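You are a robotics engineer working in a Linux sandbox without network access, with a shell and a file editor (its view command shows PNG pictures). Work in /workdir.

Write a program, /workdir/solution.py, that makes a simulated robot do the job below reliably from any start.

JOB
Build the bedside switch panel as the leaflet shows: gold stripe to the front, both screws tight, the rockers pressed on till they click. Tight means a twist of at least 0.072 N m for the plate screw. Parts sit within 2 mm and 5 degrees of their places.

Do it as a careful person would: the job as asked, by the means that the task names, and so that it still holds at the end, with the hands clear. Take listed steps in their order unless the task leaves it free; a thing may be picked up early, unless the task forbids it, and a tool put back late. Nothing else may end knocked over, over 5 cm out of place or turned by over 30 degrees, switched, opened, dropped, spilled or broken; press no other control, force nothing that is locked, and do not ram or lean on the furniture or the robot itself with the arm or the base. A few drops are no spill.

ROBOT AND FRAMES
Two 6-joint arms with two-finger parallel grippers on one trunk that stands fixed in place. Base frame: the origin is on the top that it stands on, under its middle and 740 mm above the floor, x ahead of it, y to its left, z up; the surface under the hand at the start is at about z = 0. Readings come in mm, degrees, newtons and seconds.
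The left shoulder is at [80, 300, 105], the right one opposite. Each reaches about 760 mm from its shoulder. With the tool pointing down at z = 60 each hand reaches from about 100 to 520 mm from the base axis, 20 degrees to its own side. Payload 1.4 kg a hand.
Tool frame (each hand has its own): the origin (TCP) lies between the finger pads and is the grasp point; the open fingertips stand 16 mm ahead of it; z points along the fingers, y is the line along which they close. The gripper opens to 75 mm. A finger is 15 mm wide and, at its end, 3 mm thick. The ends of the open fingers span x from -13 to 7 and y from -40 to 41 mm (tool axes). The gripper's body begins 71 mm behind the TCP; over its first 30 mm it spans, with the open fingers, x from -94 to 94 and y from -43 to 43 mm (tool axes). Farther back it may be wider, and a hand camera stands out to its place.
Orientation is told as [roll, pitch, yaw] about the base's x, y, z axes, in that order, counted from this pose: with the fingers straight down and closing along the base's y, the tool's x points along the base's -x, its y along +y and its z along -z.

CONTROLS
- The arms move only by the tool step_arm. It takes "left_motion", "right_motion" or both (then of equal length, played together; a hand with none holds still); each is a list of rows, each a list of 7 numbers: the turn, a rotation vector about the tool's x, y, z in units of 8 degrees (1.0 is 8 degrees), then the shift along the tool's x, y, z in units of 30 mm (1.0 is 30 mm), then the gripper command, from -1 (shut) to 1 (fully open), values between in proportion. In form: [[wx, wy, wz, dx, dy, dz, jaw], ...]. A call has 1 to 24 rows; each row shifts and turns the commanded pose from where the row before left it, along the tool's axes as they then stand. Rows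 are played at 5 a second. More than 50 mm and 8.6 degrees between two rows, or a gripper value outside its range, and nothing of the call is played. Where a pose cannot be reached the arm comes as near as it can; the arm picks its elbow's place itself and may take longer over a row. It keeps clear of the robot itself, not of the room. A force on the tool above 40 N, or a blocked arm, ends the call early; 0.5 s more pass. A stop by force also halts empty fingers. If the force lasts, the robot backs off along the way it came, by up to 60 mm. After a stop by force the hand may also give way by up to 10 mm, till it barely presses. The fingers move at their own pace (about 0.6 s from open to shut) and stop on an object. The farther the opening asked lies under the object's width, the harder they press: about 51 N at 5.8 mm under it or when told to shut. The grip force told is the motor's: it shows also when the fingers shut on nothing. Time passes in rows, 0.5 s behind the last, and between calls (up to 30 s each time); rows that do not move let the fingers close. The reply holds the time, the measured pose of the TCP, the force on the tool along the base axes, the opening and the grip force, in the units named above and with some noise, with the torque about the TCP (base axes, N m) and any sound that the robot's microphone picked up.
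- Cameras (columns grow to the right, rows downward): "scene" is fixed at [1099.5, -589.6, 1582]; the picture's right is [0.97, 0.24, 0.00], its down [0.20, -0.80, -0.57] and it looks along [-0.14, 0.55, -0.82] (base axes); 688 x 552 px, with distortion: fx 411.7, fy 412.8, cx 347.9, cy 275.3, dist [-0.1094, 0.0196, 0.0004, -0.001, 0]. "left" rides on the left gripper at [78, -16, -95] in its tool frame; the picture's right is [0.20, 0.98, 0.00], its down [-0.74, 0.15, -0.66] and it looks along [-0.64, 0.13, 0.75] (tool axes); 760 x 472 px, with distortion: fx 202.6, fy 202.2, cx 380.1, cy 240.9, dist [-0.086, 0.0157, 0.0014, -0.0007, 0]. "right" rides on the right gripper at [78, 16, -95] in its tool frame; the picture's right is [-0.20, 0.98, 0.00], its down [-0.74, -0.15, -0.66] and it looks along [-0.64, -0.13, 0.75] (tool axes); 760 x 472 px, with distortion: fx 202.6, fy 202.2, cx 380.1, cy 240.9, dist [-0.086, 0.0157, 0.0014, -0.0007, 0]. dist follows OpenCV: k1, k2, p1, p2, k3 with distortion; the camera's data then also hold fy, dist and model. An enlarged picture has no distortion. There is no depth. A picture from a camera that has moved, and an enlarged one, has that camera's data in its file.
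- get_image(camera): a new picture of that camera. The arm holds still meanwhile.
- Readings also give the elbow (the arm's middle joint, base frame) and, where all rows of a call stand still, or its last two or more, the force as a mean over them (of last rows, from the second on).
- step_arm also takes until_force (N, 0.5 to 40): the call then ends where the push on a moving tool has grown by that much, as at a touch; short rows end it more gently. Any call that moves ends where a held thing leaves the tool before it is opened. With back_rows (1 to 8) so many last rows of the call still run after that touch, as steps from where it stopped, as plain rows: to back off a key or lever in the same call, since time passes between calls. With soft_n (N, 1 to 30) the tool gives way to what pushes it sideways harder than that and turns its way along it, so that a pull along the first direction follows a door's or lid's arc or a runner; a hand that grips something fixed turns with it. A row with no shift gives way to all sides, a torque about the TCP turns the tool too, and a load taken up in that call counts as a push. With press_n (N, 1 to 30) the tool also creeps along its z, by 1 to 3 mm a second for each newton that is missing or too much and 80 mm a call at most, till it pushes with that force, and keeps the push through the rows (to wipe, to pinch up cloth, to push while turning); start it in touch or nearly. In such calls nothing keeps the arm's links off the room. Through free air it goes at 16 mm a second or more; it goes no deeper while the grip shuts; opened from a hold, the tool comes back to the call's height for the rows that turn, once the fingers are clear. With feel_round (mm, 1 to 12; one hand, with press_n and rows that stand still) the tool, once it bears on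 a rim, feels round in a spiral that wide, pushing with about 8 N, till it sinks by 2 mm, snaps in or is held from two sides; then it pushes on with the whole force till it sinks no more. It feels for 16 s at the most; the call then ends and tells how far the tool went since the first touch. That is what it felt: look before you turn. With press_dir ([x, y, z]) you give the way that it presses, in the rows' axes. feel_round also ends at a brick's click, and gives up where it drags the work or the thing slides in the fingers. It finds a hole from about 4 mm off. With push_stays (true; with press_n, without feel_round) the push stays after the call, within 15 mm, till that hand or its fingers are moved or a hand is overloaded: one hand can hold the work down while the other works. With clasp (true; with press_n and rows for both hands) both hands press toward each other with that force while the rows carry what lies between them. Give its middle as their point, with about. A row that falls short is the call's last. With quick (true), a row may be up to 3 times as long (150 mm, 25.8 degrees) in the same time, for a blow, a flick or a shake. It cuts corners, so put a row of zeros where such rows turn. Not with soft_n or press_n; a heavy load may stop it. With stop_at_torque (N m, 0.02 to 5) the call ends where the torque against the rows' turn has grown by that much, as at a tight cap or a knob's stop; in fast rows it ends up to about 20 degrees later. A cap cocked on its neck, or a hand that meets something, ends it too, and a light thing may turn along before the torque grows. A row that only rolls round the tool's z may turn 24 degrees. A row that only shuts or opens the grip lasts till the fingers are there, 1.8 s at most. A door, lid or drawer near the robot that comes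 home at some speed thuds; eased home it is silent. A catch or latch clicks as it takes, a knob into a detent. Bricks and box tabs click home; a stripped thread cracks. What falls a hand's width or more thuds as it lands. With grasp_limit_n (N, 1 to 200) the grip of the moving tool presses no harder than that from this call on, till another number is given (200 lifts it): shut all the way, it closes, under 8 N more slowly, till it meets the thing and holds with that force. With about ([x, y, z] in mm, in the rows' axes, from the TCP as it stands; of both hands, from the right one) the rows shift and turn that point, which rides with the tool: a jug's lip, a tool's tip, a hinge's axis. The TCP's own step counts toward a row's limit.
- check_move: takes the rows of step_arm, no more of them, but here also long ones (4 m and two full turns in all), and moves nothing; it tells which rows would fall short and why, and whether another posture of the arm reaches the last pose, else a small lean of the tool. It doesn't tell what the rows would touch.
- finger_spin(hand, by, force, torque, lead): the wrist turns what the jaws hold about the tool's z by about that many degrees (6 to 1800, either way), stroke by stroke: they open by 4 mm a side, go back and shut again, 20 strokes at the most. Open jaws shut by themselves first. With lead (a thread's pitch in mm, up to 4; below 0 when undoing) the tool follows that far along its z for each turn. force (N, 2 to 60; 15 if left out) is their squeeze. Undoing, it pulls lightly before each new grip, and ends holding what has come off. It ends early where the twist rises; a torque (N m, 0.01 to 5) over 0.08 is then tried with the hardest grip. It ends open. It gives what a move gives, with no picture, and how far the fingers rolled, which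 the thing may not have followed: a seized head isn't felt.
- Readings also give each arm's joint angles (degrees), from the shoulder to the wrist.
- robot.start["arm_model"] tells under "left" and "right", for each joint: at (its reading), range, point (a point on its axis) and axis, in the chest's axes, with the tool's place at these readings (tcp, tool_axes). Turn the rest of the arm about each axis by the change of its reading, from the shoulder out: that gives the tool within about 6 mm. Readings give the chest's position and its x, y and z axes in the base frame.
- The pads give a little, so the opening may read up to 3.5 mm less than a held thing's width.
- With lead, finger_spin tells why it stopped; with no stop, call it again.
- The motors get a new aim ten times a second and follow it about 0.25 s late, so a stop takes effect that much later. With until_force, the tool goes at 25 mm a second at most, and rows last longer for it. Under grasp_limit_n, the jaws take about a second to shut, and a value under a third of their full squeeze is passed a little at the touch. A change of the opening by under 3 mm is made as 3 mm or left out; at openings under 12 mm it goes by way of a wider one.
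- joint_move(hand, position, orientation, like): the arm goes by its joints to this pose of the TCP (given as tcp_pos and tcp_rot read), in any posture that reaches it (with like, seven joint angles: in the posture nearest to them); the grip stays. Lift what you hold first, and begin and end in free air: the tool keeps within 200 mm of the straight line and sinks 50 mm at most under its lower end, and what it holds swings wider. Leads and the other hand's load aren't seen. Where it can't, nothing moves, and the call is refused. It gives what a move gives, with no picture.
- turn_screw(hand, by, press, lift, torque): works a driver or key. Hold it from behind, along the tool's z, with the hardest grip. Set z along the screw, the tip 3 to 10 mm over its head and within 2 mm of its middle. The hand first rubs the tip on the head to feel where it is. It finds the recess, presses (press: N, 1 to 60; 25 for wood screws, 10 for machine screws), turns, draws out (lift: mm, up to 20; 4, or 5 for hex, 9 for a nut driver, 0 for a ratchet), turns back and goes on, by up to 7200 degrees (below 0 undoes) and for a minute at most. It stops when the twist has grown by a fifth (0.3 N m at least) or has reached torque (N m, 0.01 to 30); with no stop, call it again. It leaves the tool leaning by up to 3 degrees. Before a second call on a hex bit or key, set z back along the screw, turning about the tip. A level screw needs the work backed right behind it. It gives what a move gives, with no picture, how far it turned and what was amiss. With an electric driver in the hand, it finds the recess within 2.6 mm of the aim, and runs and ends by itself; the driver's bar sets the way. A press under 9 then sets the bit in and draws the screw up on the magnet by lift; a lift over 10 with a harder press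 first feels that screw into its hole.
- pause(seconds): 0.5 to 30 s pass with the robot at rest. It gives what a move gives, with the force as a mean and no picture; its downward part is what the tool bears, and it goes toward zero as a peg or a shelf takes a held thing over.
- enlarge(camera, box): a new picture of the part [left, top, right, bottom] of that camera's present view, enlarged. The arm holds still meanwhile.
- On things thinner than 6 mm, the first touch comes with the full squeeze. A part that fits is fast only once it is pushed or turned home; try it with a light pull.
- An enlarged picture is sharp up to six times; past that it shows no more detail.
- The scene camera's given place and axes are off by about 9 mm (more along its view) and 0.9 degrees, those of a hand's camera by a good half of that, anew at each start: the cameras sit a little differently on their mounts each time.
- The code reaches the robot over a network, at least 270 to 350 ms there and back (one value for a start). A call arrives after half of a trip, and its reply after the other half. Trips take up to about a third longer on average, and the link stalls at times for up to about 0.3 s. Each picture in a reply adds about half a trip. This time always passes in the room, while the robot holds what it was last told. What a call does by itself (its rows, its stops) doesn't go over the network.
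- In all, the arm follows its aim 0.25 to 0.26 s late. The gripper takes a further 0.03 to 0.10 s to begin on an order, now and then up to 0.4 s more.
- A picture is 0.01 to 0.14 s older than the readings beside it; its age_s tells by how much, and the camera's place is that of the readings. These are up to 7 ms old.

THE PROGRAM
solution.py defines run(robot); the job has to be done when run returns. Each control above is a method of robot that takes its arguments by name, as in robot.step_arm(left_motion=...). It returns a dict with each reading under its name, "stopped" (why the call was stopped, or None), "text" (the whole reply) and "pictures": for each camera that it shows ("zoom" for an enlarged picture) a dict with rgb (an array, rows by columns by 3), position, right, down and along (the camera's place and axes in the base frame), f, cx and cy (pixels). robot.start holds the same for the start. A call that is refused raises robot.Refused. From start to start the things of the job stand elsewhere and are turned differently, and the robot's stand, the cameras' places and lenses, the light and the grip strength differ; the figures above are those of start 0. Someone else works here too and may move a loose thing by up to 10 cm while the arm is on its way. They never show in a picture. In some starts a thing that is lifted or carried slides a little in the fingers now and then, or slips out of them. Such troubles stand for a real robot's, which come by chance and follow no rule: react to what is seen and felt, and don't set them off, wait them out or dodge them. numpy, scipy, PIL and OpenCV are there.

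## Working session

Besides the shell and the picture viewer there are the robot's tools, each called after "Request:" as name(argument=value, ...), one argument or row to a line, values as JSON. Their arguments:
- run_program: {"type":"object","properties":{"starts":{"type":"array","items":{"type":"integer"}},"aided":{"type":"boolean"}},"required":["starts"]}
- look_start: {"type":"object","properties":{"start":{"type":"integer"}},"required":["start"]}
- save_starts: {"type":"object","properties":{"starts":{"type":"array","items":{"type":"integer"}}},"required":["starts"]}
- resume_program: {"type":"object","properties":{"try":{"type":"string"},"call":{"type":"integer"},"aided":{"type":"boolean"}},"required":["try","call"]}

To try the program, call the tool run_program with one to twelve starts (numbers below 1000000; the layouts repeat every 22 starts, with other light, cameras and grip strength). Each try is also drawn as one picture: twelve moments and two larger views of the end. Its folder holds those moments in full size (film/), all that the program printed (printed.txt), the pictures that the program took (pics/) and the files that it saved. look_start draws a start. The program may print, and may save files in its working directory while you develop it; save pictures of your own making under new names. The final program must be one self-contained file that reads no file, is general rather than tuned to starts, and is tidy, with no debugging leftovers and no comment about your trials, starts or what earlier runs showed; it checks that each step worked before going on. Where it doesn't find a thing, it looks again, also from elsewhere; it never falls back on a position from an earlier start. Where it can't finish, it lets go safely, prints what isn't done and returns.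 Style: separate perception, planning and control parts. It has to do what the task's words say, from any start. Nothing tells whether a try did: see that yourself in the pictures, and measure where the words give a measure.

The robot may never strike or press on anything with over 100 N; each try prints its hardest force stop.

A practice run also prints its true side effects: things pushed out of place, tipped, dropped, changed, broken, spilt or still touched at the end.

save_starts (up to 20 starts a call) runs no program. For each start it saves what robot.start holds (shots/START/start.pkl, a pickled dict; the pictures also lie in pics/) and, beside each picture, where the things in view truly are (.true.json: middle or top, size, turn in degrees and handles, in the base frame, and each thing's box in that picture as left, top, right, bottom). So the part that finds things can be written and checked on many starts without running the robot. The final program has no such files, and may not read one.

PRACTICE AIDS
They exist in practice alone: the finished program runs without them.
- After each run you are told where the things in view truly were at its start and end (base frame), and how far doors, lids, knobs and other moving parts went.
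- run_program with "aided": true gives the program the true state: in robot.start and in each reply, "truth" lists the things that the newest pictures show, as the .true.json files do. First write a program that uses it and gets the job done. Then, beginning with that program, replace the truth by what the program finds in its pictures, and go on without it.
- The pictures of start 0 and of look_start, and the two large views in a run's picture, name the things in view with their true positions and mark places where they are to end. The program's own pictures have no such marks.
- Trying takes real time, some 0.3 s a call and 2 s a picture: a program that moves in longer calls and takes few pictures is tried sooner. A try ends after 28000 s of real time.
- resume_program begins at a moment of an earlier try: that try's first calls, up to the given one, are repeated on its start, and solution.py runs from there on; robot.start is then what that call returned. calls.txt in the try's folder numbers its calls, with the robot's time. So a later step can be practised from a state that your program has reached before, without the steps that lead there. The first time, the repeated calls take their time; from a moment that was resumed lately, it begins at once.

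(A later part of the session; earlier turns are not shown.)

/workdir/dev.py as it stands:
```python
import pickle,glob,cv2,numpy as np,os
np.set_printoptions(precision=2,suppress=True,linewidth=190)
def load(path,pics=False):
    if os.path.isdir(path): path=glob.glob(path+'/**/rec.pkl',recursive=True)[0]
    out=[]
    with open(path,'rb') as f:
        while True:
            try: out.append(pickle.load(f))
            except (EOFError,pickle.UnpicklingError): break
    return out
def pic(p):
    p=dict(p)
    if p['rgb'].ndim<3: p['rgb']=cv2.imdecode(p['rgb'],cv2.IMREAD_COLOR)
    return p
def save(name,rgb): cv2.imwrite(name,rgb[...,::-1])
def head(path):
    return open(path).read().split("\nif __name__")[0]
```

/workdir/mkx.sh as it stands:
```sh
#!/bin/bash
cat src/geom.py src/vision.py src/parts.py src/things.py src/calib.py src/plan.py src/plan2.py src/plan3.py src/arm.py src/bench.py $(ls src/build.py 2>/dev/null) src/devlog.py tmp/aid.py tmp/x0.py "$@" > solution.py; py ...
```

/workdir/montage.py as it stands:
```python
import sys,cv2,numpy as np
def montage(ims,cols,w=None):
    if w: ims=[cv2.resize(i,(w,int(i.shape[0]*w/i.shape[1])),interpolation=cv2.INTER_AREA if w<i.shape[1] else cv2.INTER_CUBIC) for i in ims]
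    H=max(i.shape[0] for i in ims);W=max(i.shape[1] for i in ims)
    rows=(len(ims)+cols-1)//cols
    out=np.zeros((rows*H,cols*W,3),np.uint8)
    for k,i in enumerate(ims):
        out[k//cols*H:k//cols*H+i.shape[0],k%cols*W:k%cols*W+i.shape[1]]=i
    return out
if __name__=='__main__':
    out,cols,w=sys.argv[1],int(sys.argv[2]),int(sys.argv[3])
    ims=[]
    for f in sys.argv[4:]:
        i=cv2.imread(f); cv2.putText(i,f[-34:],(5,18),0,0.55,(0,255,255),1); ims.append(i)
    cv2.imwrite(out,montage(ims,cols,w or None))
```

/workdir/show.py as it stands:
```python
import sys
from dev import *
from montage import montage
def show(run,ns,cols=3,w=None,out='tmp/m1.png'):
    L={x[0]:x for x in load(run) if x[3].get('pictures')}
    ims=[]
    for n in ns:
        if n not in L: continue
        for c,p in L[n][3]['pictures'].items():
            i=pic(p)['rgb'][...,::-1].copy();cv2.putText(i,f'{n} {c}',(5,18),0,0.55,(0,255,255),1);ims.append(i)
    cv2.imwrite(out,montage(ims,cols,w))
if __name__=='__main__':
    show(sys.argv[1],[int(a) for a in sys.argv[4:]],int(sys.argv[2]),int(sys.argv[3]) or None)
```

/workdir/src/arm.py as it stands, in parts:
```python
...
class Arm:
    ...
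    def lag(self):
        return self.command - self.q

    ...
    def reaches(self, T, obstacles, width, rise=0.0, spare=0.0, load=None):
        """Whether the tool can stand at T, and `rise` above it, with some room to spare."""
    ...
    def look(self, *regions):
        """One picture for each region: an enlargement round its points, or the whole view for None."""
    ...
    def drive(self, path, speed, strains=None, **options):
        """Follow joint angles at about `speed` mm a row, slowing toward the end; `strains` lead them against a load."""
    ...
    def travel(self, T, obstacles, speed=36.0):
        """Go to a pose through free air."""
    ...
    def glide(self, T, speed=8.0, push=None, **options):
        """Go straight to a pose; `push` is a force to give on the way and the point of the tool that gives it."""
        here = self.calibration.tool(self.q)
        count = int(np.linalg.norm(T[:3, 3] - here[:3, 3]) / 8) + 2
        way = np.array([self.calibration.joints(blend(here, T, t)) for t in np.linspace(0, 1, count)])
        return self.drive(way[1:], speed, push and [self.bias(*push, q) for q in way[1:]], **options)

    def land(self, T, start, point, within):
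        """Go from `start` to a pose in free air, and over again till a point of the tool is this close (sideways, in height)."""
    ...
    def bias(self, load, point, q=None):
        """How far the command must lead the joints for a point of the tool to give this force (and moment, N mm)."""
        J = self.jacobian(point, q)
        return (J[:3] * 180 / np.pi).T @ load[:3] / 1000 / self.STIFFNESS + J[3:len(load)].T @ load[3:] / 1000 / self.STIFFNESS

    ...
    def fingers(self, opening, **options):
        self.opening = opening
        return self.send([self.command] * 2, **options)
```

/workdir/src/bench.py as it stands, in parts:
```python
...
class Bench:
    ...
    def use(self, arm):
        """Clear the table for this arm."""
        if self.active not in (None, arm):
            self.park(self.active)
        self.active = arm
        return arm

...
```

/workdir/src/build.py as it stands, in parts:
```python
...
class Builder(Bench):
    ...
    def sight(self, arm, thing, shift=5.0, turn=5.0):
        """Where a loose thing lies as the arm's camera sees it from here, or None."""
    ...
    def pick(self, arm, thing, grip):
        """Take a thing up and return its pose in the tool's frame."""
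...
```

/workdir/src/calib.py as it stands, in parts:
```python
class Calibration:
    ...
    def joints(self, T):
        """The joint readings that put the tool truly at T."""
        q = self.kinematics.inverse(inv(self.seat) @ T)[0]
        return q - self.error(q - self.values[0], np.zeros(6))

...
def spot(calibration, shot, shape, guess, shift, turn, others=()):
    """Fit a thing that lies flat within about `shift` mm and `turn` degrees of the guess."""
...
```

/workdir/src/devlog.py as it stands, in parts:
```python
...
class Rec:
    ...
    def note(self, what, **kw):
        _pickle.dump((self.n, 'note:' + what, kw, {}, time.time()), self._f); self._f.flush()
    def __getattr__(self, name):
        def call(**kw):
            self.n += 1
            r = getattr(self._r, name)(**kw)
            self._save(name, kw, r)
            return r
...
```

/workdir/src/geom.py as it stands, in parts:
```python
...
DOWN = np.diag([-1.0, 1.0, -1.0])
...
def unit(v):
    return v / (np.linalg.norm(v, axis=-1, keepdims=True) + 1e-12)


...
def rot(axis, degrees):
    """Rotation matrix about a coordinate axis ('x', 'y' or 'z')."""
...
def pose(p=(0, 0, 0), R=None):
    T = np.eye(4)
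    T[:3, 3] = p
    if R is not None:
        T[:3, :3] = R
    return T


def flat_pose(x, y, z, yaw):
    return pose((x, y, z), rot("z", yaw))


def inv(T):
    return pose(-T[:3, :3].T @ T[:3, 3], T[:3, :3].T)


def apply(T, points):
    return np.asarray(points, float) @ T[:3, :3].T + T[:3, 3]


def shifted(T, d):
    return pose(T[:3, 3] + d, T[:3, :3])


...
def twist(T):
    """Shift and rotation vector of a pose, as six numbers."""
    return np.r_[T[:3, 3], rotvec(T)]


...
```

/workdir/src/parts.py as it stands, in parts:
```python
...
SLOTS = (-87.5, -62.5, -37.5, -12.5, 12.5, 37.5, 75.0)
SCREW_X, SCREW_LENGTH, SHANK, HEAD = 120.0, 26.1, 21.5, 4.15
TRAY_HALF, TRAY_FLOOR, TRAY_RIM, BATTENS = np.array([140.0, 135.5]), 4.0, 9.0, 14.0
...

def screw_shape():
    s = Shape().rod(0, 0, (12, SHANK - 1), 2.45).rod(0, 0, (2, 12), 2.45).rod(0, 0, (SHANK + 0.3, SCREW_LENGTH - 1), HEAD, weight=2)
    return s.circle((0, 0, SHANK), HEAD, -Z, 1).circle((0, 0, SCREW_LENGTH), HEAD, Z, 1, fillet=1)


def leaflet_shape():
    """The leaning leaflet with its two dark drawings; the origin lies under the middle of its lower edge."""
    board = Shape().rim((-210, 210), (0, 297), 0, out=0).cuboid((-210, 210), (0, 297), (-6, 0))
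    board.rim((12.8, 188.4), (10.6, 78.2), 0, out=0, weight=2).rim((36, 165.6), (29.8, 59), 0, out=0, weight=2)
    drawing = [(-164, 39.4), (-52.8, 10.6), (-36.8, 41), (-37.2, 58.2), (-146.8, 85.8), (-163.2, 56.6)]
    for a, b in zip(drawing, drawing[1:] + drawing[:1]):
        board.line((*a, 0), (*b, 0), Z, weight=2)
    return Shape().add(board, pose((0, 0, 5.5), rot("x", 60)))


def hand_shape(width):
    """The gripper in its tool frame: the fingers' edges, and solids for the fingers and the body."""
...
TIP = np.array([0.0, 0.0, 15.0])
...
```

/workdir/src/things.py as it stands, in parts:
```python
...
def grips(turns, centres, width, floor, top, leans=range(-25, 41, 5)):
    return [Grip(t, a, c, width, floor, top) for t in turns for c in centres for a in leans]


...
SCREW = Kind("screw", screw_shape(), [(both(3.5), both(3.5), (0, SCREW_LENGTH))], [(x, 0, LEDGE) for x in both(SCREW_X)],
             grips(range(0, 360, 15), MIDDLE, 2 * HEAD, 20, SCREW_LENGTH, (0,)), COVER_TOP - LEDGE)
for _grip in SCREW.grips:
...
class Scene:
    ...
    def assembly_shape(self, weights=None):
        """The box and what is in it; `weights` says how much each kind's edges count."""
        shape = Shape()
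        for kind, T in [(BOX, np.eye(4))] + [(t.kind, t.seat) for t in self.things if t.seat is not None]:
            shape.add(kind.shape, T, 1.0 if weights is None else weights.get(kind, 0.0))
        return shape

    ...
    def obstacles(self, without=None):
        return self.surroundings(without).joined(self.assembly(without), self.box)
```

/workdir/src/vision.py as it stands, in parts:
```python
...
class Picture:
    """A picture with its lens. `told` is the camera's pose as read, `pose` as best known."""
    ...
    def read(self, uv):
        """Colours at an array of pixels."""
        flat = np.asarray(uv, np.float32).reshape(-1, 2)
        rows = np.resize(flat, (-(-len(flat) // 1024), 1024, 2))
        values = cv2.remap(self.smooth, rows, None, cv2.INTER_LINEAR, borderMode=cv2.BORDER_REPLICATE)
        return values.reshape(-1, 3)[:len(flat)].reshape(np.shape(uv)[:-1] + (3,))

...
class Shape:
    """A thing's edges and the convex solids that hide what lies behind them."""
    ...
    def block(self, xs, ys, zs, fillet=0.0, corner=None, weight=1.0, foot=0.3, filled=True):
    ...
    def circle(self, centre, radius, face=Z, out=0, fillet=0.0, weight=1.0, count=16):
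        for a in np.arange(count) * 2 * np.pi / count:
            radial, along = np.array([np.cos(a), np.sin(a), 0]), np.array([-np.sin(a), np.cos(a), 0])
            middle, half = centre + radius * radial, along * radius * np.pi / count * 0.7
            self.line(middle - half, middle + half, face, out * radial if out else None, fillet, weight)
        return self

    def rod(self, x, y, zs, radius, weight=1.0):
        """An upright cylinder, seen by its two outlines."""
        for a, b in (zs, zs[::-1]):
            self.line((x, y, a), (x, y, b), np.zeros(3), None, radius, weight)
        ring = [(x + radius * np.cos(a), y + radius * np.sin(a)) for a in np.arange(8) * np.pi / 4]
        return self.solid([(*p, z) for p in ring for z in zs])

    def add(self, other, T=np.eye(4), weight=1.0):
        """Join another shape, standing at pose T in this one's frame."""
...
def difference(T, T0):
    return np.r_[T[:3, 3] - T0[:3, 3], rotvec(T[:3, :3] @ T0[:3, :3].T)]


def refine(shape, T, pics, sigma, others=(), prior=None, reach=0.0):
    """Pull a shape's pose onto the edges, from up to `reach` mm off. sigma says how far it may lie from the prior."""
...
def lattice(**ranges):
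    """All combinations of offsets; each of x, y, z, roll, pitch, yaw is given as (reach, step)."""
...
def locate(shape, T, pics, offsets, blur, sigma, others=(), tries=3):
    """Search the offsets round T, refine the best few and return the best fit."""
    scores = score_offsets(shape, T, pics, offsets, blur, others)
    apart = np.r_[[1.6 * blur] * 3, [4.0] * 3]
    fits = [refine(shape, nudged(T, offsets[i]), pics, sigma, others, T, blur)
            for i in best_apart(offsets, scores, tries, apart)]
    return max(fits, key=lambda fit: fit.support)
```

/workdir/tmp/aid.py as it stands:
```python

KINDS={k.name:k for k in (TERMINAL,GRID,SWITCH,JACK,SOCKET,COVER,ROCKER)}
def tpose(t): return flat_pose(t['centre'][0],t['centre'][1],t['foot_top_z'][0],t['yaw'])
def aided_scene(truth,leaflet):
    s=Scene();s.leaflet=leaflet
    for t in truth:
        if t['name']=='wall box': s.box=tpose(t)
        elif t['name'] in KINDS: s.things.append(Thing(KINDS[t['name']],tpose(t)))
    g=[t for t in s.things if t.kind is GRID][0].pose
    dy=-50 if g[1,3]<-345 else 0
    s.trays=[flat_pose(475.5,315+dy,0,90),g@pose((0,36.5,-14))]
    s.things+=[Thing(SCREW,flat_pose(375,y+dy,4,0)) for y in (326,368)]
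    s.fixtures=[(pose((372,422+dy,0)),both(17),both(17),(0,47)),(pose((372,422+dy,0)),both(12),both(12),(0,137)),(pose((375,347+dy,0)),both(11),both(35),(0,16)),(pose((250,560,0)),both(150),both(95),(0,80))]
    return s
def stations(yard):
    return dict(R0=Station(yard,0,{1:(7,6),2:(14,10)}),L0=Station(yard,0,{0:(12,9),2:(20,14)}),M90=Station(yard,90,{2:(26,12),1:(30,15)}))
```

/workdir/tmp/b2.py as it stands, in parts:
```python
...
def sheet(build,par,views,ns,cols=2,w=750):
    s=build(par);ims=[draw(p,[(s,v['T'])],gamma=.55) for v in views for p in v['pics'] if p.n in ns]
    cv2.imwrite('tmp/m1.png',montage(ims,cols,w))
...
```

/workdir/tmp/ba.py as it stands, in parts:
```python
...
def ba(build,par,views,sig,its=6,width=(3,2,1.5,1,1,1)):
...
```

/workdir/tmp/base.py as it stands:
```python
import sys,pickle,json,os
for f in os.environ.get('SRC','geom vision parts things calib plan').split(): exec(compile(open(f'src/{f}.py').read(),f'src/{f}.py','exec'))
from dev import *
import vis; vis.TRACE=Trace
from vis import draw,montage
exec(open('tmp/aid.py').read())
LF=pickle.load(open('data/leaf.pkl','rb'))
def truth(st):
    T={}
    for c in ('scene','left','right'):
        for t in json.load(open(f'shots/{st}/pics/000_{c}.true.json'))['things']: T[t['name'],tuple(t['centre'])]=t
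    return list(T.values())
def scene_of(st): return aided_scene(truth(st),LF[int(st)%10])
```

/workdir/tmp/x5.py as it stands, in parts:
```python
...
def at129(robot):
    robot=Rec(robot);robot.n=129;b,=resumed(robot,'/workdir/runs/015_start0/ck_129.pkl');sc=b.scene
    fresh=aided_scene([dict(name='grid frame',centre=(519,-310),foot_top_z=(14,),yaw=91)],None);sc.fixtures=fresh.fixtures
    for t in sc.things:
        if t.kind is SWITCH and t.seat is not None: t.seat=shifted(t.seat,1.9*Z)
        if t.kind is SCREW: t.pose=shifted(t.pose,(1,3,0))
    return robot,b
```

```bash
cd /workdir
cat > tmp/x7.py <<'E'
def run(robot):
    robot,b=at129(robot);sc=b.scene;arm=b.use(b.left)
    thing=min([t for t in sc.things if t.kind is SCREW],key=lambda t:t.pose[1,3])
    arm.opening=40
    for turn,lean in ((0,0),(40,0),(-60,0),(-110,0),(-110,-20),(-90,25),(0,30)):
        T=flat_pose(*thing.pose[:2,3],70,turn)@pose(R=rot('y',-lean)@DOWN)
        if not arm.reaches(T,sc.obstacles(),40): print('no',turn);continue
        arm.travel(T,sc.obstacles())
        b.sight(arm,thing)
    grip=SCREW.grips[0]
    held=b.pick(arm,thing,grip);print(arm.width,inv(held)[:3,3])
    arm.look(apply(arm.tool,[(-20,-20,0),(20,20,40),(-20,20,40),(20,-20,0)]))
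E
./mkx.sh tmp/x5.py tmp/x7.py
```

```text
(no output)
```

Request:
resume_program(
  try="015_start0",
  call=129,
  aided=true,
)

```text
start 0: the program ran to its end; ended at 305 s after 20 calls; force stops 0; side effects: panel screw1 is still touched; picture: runs/025_start0/film.png
truly, at the start (base frame, mm): wall box middle [473.0, -3.0, 24.0], turned -49.0 degrees; grid frame middle [519.0, -310.0, 17.0], turned 91.0 degrees; switch module middle [563.0, 211.0, 19.0], turned 90.0 degrees; switch module middle [563.0, 263.0, 19.0], turned 90.0 degrees; cover plate middle [407.0, -312.0, 18.0], turned 91.0 degrees; switch module middle [478.0, 486.0, 15.0], turned -157.0 degrees; switch module middle [563.0, 367.0, 19.0], turned 90.0 degrees; switch module middle [563.0, 419.0, 19.0], turned 90.0 degrees; terminal block middle [584.0, -309.0, 14.0], turned 91.0 degrees; telephone jack module middle [400.0, 207.0, 17.0], turned 90.0 degrees; socket module middle [400.0, 270.0, 17.0], turned 90.0 degrees; switch rocker middle [487.0, 211.0, 10.0], turned 90.0 degrees; switch rocker middle [487.0, 419.0, 10.0], turned 90.0 degrees; switch rocker middle [487.0, 263.0, 10.0], turned 90.0 degrees; switch rocker middle [487.0, 315.0, 10.0], turned 90.0 degrees; switch rocker middle [487.0, 367.0, 10.0], turned 90.0 degrees
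truly, at the end (base frame, mm): wall box middle [449.0, 106.0, 24.0], turned -1.0 degrees; grid frame middle [448.0, 105.0, 43.0], turned -1.0 degrees; switch module middle [360.0, 107.0, 44.0], turned -1.0 degrees; switch module middle [386.0, 107.0, 44.0], turned -2.0 degrees; cover plate middle [407.0, -312.0, 18.0], turned 91.0 degrees; switch module middle [478.0, 486.0, 15.0], turned -157.0 degrees; switch module middle [563.0, 367.0, 19.0], turned 90.0 degrees; switch module middle [563.0, 419.0, 19.0], turned 90.0 degrees; terminal block middle [449.0, 105.0, 16.0], turned 179.0 degrees; telephone jack module middle [400.0, 207.0, 17.0], turned 90.0 degrees; socket module middle [400.0, 270.0, 17.0], turned 90.0 degrees; switch rocker middle [487.0, 211.0, 10.0], turned 90.0 degrees; switch rocker middle [487.0, 419.0, 10.0], turned 90.0 degrees; switch rocker middle [487.0, 263.0, 10.0], turned 90.0 degrees; switch rocker middle [487.0, 315.0, 10.0], turned 90.0 degrees; switch rocker middle [487.0, 367.0, 10.0], turned 90.0 degrees
no -90
7.8 [ 0.46556512  0.42789061 34.69957638]
```

```bash
cd /workdir && ./py tmp/a1.py runs/025_start0 130 400 sight,held | cut -c1-200; ./py tmp/a2.py runs/025_start0 4 375 131 133 135 137 139 141 143 148
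```

```text
131 sight screw | -1.7 2.9 0.5 -0.1 0.0 0.5 | sup 0.46 111
133 sight screw | 0.4 -0.8 0.4 -0.0 -0.1 0.3 | sup 0.46 108
135 sight screw | 1.6 0.3 -0.3 0.1 -0.1 -0.4 | sup 0.48 105
137 sight screw | 1.0 0.4 0.0 0.0 0.2 0.6 | sup 0.47 114
139 sight screw | -0.1 -1.0 -0.8 -0.1 0.0 0.5 | sup 0.53 113
141 sight screw | -4.1 0.1 -0.5 -0.0 0.0 -0.4 | sup 0.47 115
143 sight screw | 1.7 0.5 0.2 -0.0 -0.0 0.6 | sup 0.43 113
148 held screw | -0.5 -0.5 1.0 -0.0 -0.0 0.0 | sup 0.64 137
```

View /workdir/tmp/m1.png

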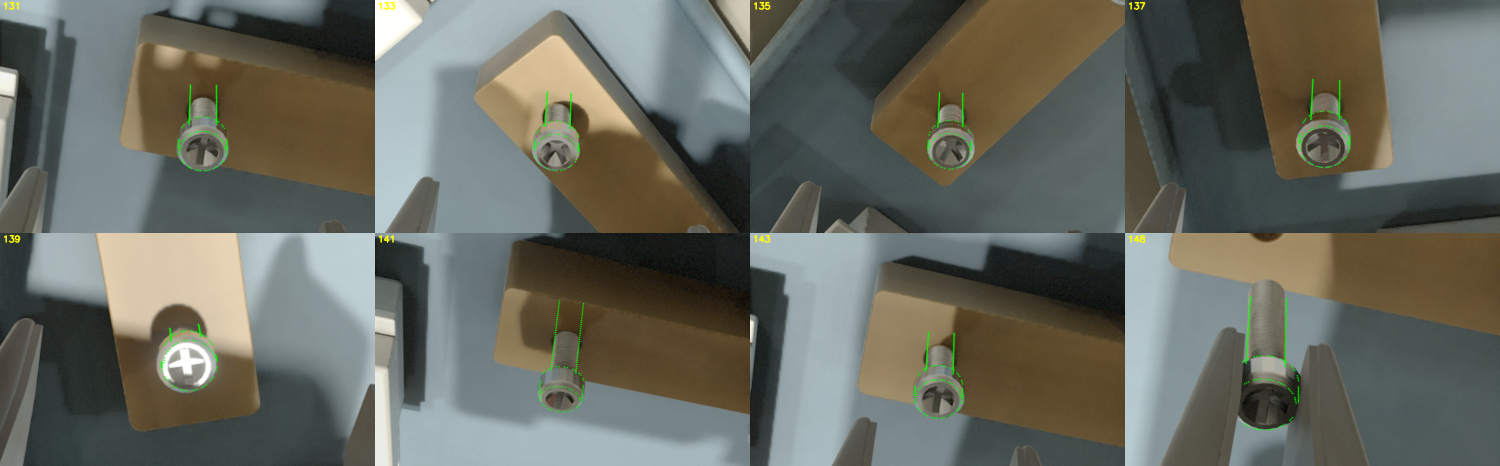

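```bash
cd /workdir && cat > tmp/b7.py <<'E'
from dev import head;exec(head('tmp/b2.py'))
def scr(p):
    s=Shape().rod(0,0,(p['bt']+1,p['u']-1),p['r']).rod(0,0,(p['u']+.3,p['top']-1.2),p['R'],weight=2)
    s.circle((0,0,p['u']),p['R'],-Z,1).circle((0,0,p['top']),p['R'],Z,1,fillet=p['f'],count=24).circle((0,0,p['top']),p['R']-p['f'],weight=.3,count=24)
    return s.block((p['x0'],p['x1']),(p['y0'],56),(0,p['bt']),fillet=.6,corner=2,foot=1)
L=load('runs/025_start0');P={x[0]:x for x in L if x[3].get('pictures')};V=[]
for m,name,kw,r,_ in L:
    if name=='note:sight':
        p=Picture(pic(list(P[m][3]['pictures'].values())[0]));p.pose=kw['camera'];p.hidden_by=[(hand_shape(40),kw['tool'])];p.n=m
        V.append(dict(pics=[p],T=kw['fit']))
A=np.zeros((3,3));g=np.zeros(3)
for v in V:
    o=v['pics'][0].pose[:3,3];d=unit(apply(v['T'],(0,0,24))-o);M=np.eye(3)-np.outer(d,d);A+=M;g+=M@o
c=np.linalg.solve(A,g);print('head',c,[round(np.linalg.norm(np.cross(c-v['pics'][0].pose[:3,3],unit(apply(v['T'],(0,0,24))-v['pics'][0].pose[:3,3]))),1) for v in V])
par=dict(r=2.45,R=4.25,u=c[2]-4-2.5,top=c[2]-4+2.1,f=1,x0=-11,x1=11,y0=-14,bt=12)
for v in V:
    o=v['pics'][0].pose[:3,3];d=unit(apply(v['T'],(0,0,24))-o);h=o+d*((c-o)@d)
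    v['T0']=flat_pose(c[0],c[1],4,0);v['T']=shifted(v['T0'],h-c);v['sd']=[.7,.7,.7,.1,.1,.5]
par=ba(scr,par,V,dict(f=.3,r=.1),12,(8,8,6,6,4,3,2,1.5,1,1,1))
print(np.array([[v['pics'][0].n,*twist(inv(v['T0'])@v['T'])] for v in V]).round(1))
sheet(scr,par,V,(131,135,139,141))
E
./py tmp/b7.py | cut -c1-250
```

```text
head [376.16 327.38  26.05] [np.float64(0.9), np.float64(0.9), np.float64(0.8), np.float64(1.0), np.float64(1.0), np.float64(1.4), np.float64(0.6)]
r=2.52(0.02) R=4.15(0.01) u=20.31(0.08) top=25.41(0.07) f=1.35(0.03) x0=-11.35(0.03) x1=10.64(0.03) y0=-14.07(0.03) bt=11.58(0.05)
[[131.   -1.    0.6   0.2  -0.   -0.1  -0.4]
 [133.   -0.5   0.2  -0.4   0.    0.   -0.4]
 [135.    1.1  -0.3  -0.7  -0.1  -0.   -0.4]
 [137.    1.   -0.2  -0.1  -0.   -0.2  -0.6]
 [139.    0.2  -1.2  -1.3  -0.1   0.1  -0.8]
 [141.   -3.   -0.2  -0.7   0.1  -0.1   0.2]
 [143.   -0.6   0.2   1.    0.   -0.   -0.2]]
```

View /workdir/tmp/m1.png

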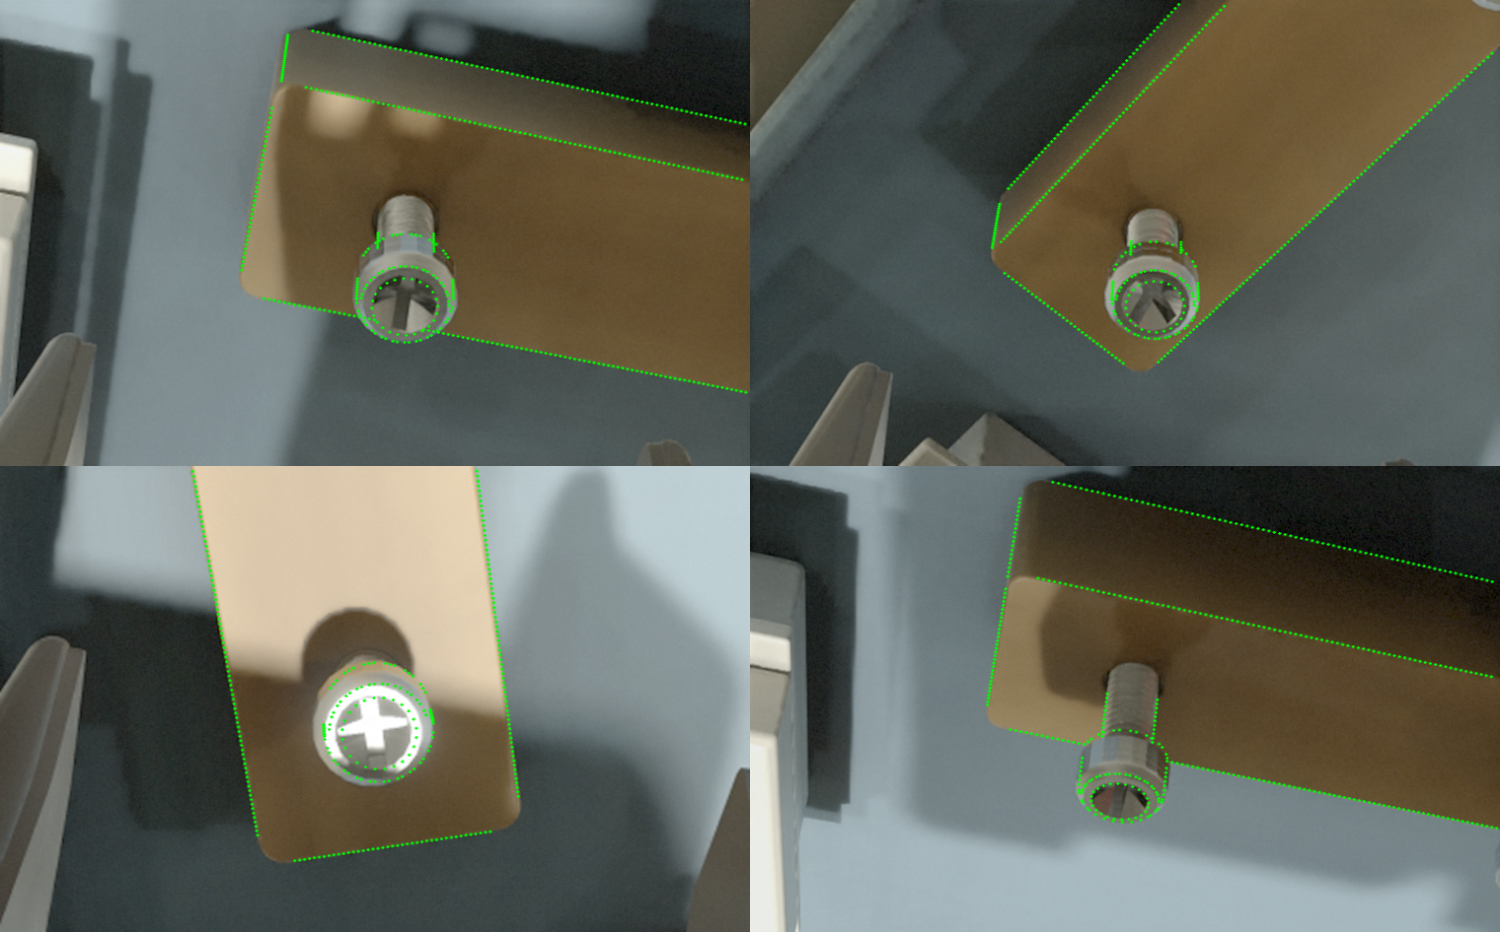

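```bash
cd /workdir
python3 - <<'E'
s=open('src/parts.py').read()
s=s.replace("SCREW_X, SCREW_LENGTH, SHANK, HEAD = 120.0, 26.1, 21.5, 4.15","SCREW_X, SCREW_LENGTH, SHANK, HEAD, BLOCK_TOP = 120.0, 25.0, 20.0, 4.2, 11.8")
a=s.index('def screw_shape');b=s.index('def leaflet_shape')
s=s[:a]+'''def screw_shape():
    s = Shape().rod(0, 0, (1, SHANK - 1), 2.48).rod(0, 0, (SHANK + 0.3, SCREW_LENGTH - 1.2), HEAD, weight=2)
    return s.circle((0, 0, SHANK), HEAD, -Z, 1).circle((0, 0, SCREW_LENGTH), HEAD, Z, 1, fillet=1.35, count=24).circle((0, 0, 0), 2.48, -Z, 1, 0.5)


def block_shape():
    return Shape().block((-35, 35), (-11, 11), (0, BLOCK_TOP), fillet=0.6, corner=2, foot=1)


'''+s[b:]
open('src/parts.py','w').write(s)
s=open('src/things.py').read()
s=s.replace("2 * HEAD, 20, SCREW_LENGTH, (0,))","2 * HEAD, 17.5, SCREW_LENGTH, (0,))")
open('src/things.py','w').write(s)
E
cat > tmp/x7.py <<'E'
def upright(axis,yaw,height):
    return pose(axis+(height+15.7)*Z,rot('z',yaw)@DOWN)@pose((1,0,0))
def run(robot):
    robot,b=at129(robot);sc=b.scene;arm=b.use(b.left);ENTRY=5.0
    thing=min([t for t in sc.things if t.kind is SCREW],key=lambda t:t.pose[1,3]);thing.pose=flat_pose(376,327,4,0)
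    seat=SCREW.seats[0];axis=(sc.box@seat)[:3,3];ob=sc.obstacles()
    ok=[y for y in range(-180,181,10) if arm.reaches(upright(axis,y,17.5),ob,20,rise=20,spare=1)];print(axis.round(),ok)
    arm.opening=22;arm.travel(upright(thing.pose[:3,3],0,45),ob)
    B=flat_pose(376,348,4,90);shot=arm.look(apply(B,[(x,y,z) for x in(-42,10) for y in(-18,18) for z in(0,28)]))
    f=spot(arm.calibration,shot,block_shape(),B,4,4);print('block',difference(f.pose,B).round(1),f.support)
    S=f.pose@pose((-21,0,0));g=refine(SCREW.shape,pose(S[:3,3]),shot.pictures,[.5,.5,.05,.05,.05,.05],[(block_shape(),f.pose)],reach=1);print('screw',difference(g.pose,pose(S[:3,3])).round(1),g.support)
    S=g.pose;arm.land(upright(S[:3,3],0,17.5),upright(S[:3,3],0,29),TIP,(1.2,1));arm.fingers(0,grasp_limit_n=200)
    held=inv(arm.tool)@S;held[1,3]=0;print('held',held[:3,3].round(1),arm.width)
    arm.load=np.c_[apply(held,SCREW.skin),np.full(len(SCREW.skin),2.0)];arm.glide(shifted(arm.tool,30*Z),8)
    def refit(held):
        tool=arm.tool;near=np.vstack([apply(tool@held,SCREW.corners*(2,2,1.1)),apply(sc.box@seat,[(x,y,5) for x in(-15,40) for y in(-32,32)])]) if np.linalg.norm(tool[:2,3]-axis[:2])<20 else apply(tool@held,SCREW.corners*(3,3,1.2))
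        shot=arm.look(near);tool=shot.camera@inv(arm.calibration.lens)
        g=locate(SCREW.shape,tool@held,shot.pictures,lattice(x=(2,.5),y=(2,.5)),.5,[2,2,.03,.05,.05,.05]);h=locate(SCREW.shape,g.pose,shot.pictures,lattice(),.5,[2,2,2,5,5,.05])
        robot.note('held',kind='screw',guess=tool@held,fit=g.pose,support=g.support,amount=g.amount,camera=shot.camera,tool=tool,width=arm.width);print(' free',difference(h.pose,g.pose).round(1),round(g.support,2),round(h.support,2))
        return shot,inv(tool)@g.pose
    shot,held=refit(held)
    hi=max(ok[:1]+[y for y in ok if y<=ok[0]+130]);lo=ok[0];box=sc.box
    turn=lambda:pose(R=rot('z',hi))
    over=lambda h:shifted(pose((box@seat)[:3,3],rot('z',hi))@inv(held),h*Z)
    off=lambda:apply(inv(box@seat),(arm.tool@held)[:3,3]).round(1)
    arm.travel(over(ENTRY+18),ob)
    for k in range(6):
        arm.land(over(ENTRY+3),over(ENTRY+11),held[:3,3],(.9,1.2))
        shot,held=refit(held)
        f=spot(arm.calibration,shot,Shape().add(sc.assembly_shape(),inv(seat)),box@seat,3,1,[(SCREW.shape,arm.tool@held)]);print(' seat',difference(f.pose,box@seat).round(1),round(f.support,2));box=f.pose@inv(seat)
        a=off();arm.glide(over(ENTRY-3.5),3);print(k,a,off())
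        if off()[2]<ENTRY-1.8: break
    else: return
    arm.glide(over(-3),3);print('down',off());axis=(box@seat)[:3,3]
    near=apply(box@seat,[(x,y,z) for x in(-14,14) for y in(-14,14) for z in(5,28)])
    def roll(a,c,h,push):
        path=[arm.calibration.joints(upright(axis,y,h)) for y in np.linspace(a,c,15)[1:]]
        return arm.drive(path,38,[arm.bias(-push*Z,TIP,q) for q in path] if push else None)
    tip=lambda:(apply(arm.tool,(-1,0,15.7))-axis).round(1)
    h=tip()[2];t0=0
    for k in range(14):
        roll(hi,lo,h,2.5);r=robot._last;print(k,r['time_s'],'tip',tip(),'lag6',arm.lag[5].round(2),'tq',r['left_torque'][2],'F',r['left_wrist_force'],arm.width,r['left_grasp_force'],r.get('sound'))
        arm.fingers(18);h=15.7-k*.1
        roll(lo,hi,h,0);e=tip()
        if k%2==0: arm.look(near)
        arm.fingers(0,grasp_limit_n=20);print('   back',e,tip())
E
sed -i 's/            self._save(name, kw, r)\n            return r/X/; s/            r = getattr(self._r, name)(\*\*kw)/            r = self._last = getattr(self._r, name)(**kw)/' src/devlog.py; ./mkx.sh tmp/x5.py tmp/x7.py
```

```text
(no output)
```

Request:
resume_program(
  try="015_start0",
  call=129,
)

```text
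start 0: the program ran to its end; ended at 437 s after 78 calls; force stops 0; side effects: panel screw1 is still touched; panel leaflet is still touched; picture: runs/026_start0/film.png
truly, at the start (base frame, mm): wall box middle [473.0, -3.0, 24.0], turned -49.0 degrees; grid frame middle [519.0, -310.0, 17.0], turned 91.0 degrees; switch module middle [563.0, 211.0, 19.0], turned 90.0 degrees; switch module middle [563.0, 263.0, 19.0], turned 90.0 degrees; cover plate middle [407.0, -312.0, 18.0], turned 91.0 degrees; switch module middle [478.0, 486.0, 15.0], turned -157.0 degrees; switch module middle [563.0, 367.0, 19.0], turned 90.0 degrees; switch module middle [563.0, 419.0, 19.0], turned 90.0 degrees; terminal block middle [584.0, -309.0, 14.0], turned 91.0 degrees; telephone jack module middle [400.0, 207.0, 17.0], turned 90.0 degrees; socket module middle [400.0, 270.0, 17.0], turned 90.0 degrees; switch rocker middle [487.0, 211.0, 10.0], turned 90.0 degrees; switch rocker middle [487.0, 419.0, 10.0], turned 90.0 degrees; switch rocker middle [487.0, 263.0, 10.0], turned 90.0 degrees; switch rocker middle [487.0, 315.0, 10.0], turned 90.0 degrees; switch rocker middle [487.0, 367.0, 10.0], turned 90.0 degrees
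truly, at the end (base frame, mm): wall box middle [449.0, 106.0, 24.0], turned -1.0 degrees; grid frame middle [448.0, 106.0, 43.0], turned -2.0 degrees; switch module middle [361.0, 109.0, 44.0], turned -2.0 degrees; switch module middle [385.0, 108.0, 44.0], turned -1.0 degrees; cover plate middle [407.0, -312.0, 18.0], turned 91.0 degrees; switch module middle [478.0, 486.0, 15.0], turned -157.0 degrees; switch module middle [563.0, 367.0, 19.0], turned 90.0 degrees; switch module middle [563.0, 419.0, 19.0], turned 90.0 degrees; terminal block middle [449.0, 105.0, 16.0], turned 179.0 degrees; telephone jack module middle [400.0, 207.0, 17.0], turned 90.0 degrees; socket module middle [400.0, 270.0, 17.0], turned 90.0 degrees; switch rocker middle [487.0, 211.0, 10.0], turned 90.0 degrees; switch rocker middle [487.0, 419.0, 10.0], turned 90.0 degrees; switch rocker middle [487.0, 263.0, 10.0], turned 90.0 degrees; switch rocker middle [487.0, 315.0, 10.0], turned 90.0 degrees; switch rocker middle [487.0, 367.0, 10.0], turned 90.0 degrees
[327. 109.  40.] [-150, -140, -130, -120, -110, 30, 40, 50, 60, 70, 80]
block [-0.8  0.8 -0.6 -0.  -0.1 -0.3] 0.5117457543637616
screw [ 0.3  0.4  0.  -0.   0.   0. ] 0.5225817564172262
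held [-0.6  0.  34.1] 7.8
 free [-0.3  0.1 -0.3  0.9  1.6 -0. ] 0.61 0.71
 free [ 0.4  1.   0.7  1.  -1.2 -0. ] 0.66 0.75
 seat [ 1.6 -2.  -2.3 -0.2 -0.1 -0.3] 0.45
0 [-2.1  1.1 11.7] [1.1 0.3 2.4]
down [ 0.5 -0.4  0.5]
0 298.1 tip [ 0.2  1.5 18.6] lag6 -1.23 tq 0.01 F [-0.2, -0.9, 2.6] 7.8 51.0 None
   back [-1.4 -0.9 15.3] [-1.3 -0.9 15.4]
1 308.4 tip [-2.   0.1 14.3] lag6 -1.49 tq 0.05 F [0.6, -3.0, 3.6] 7.9 22.2 None
   back [-1.1 -0.5 15.5] [-0.7 -0.3 15.6]
2 318.3 tip [-2.   0.1 14.5] lag6 -1.31 tq 0.01 F [0.3, -0.6, 2.7] 8.1 17.9 None
   back [-0.9 -0.3 15.1] [-0.8 -0.5 15.3]
3 328.8 tip [-2.3  0.1 14.4] lag6 -1.07 tq 0.07 F [1.5, -1.2, 2.5] 8.1 16.9 None
   back [-0.8 -0.7 15.2] [-0.8 -0.4 15.4]
4 338.5 tip [-2.3 -0.  14.6] lag6 -1.32 tq 0.02 F [1.1, -1.0, 2.7] 7.9 18.8 None
   back [-0.5 -1.2 15.6] [-0.8 -0.6 15.7]
5 348.7 tip [-2.5 -0.2 14.9] lag6 -1.58 tq 0.07 F [0.8, -0.6, 3.4] 8.1 19.2 None
   back [-0.5 -1.1 15.5] [-0.8 -0.6 15.3]
6 358.6 tip [-2.3 -0.2 14.8] lag6 -1.53 tq 0.03 F [1.1, -1.6, 3.0] 8.1 19.5 None
   back [-1.2 -2.1 15. ] [-1.2 -1.7 15.2]
7 368.9 tip [-2.8 -0.5 14.2] lag6 -1.28 tq 0.05 F [0.0, -2.5, 2.9] 8.2 19.7 None
   back [-0.8 -1.6 15.1] [-0.9 -1.7 15.2]
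8 378.6 tip [-3.2 -0.7 14.6] lag6 -1.37 tq 0.02 F [1.8, -1.5, 3.2] 7.8 38.5 None
   back [-0.4 -1.5 15.5] [-1.  -1.3 14.5]
9 389.2 tip [-2.8 -0.3 13.7] lag6 -0.93 tq 0.02 F [1.3, -2.1, 2.4] 7.8 37.9 None
   back [-1.9 -2.5 14.6] [-1.9 -2.7 14.6]
10 399.1 tip [-4.  -1.2 13.7] lag6 -1.26 tq 0.02 F [1.3, -2.5, 3.8] 7.9 22.0 None
   back [-1.2 -1.6 15.1] [-1.  -1.4 15.3]
11 409.6 tip [-3.3 -0.5 14.4] lag6 -1.37 tq 0.06 F [1.8, -1.5, 3.6] 7.9 20.2 None
   back [-0.7 -2.4 14.8] [-1.1 -1.9 14.9]
12 419.5 tip [-3.6 -0.9 14. ] lag6 -1.45 tq 0.06 F [1.2, -1.4, 2.9] 8.1 20.3 None
   back [-0.8 -2.5 14.9] [-1.2 -2.1 13.9]
13 430.4 tip [-3.2 -0.6 13.2] lag6 -1.17 tq 0.04 F [1.1, -2.2, 2.1] 8.1 17.7 None
   back [-1.1 -1.9 14.7] [-1.1 -2.  15.1]
```

```bash
cd /workdir && grep enlarge runs/026_start0/calls.txt | awk '$1>129{printf "%s ",$1}'; ./py show.py runs/026_start0 4 375 $(grep enlarge runs/026_start0/calls.txt | awk '$1>129{printf "%s ",$1}' | cut -d' ' -f3-); ls runs/026_start0/film
```

```text
131 136 142 148 157 166 175 184 193 202 00_265s.png
01_284s.png
02_300s.png
03_300s.png
04_318s.png
05_335s.png
06_354s.png
07_374s.png
08_394s.png
09_394s.png
10_416s.png
11_437s.png
```

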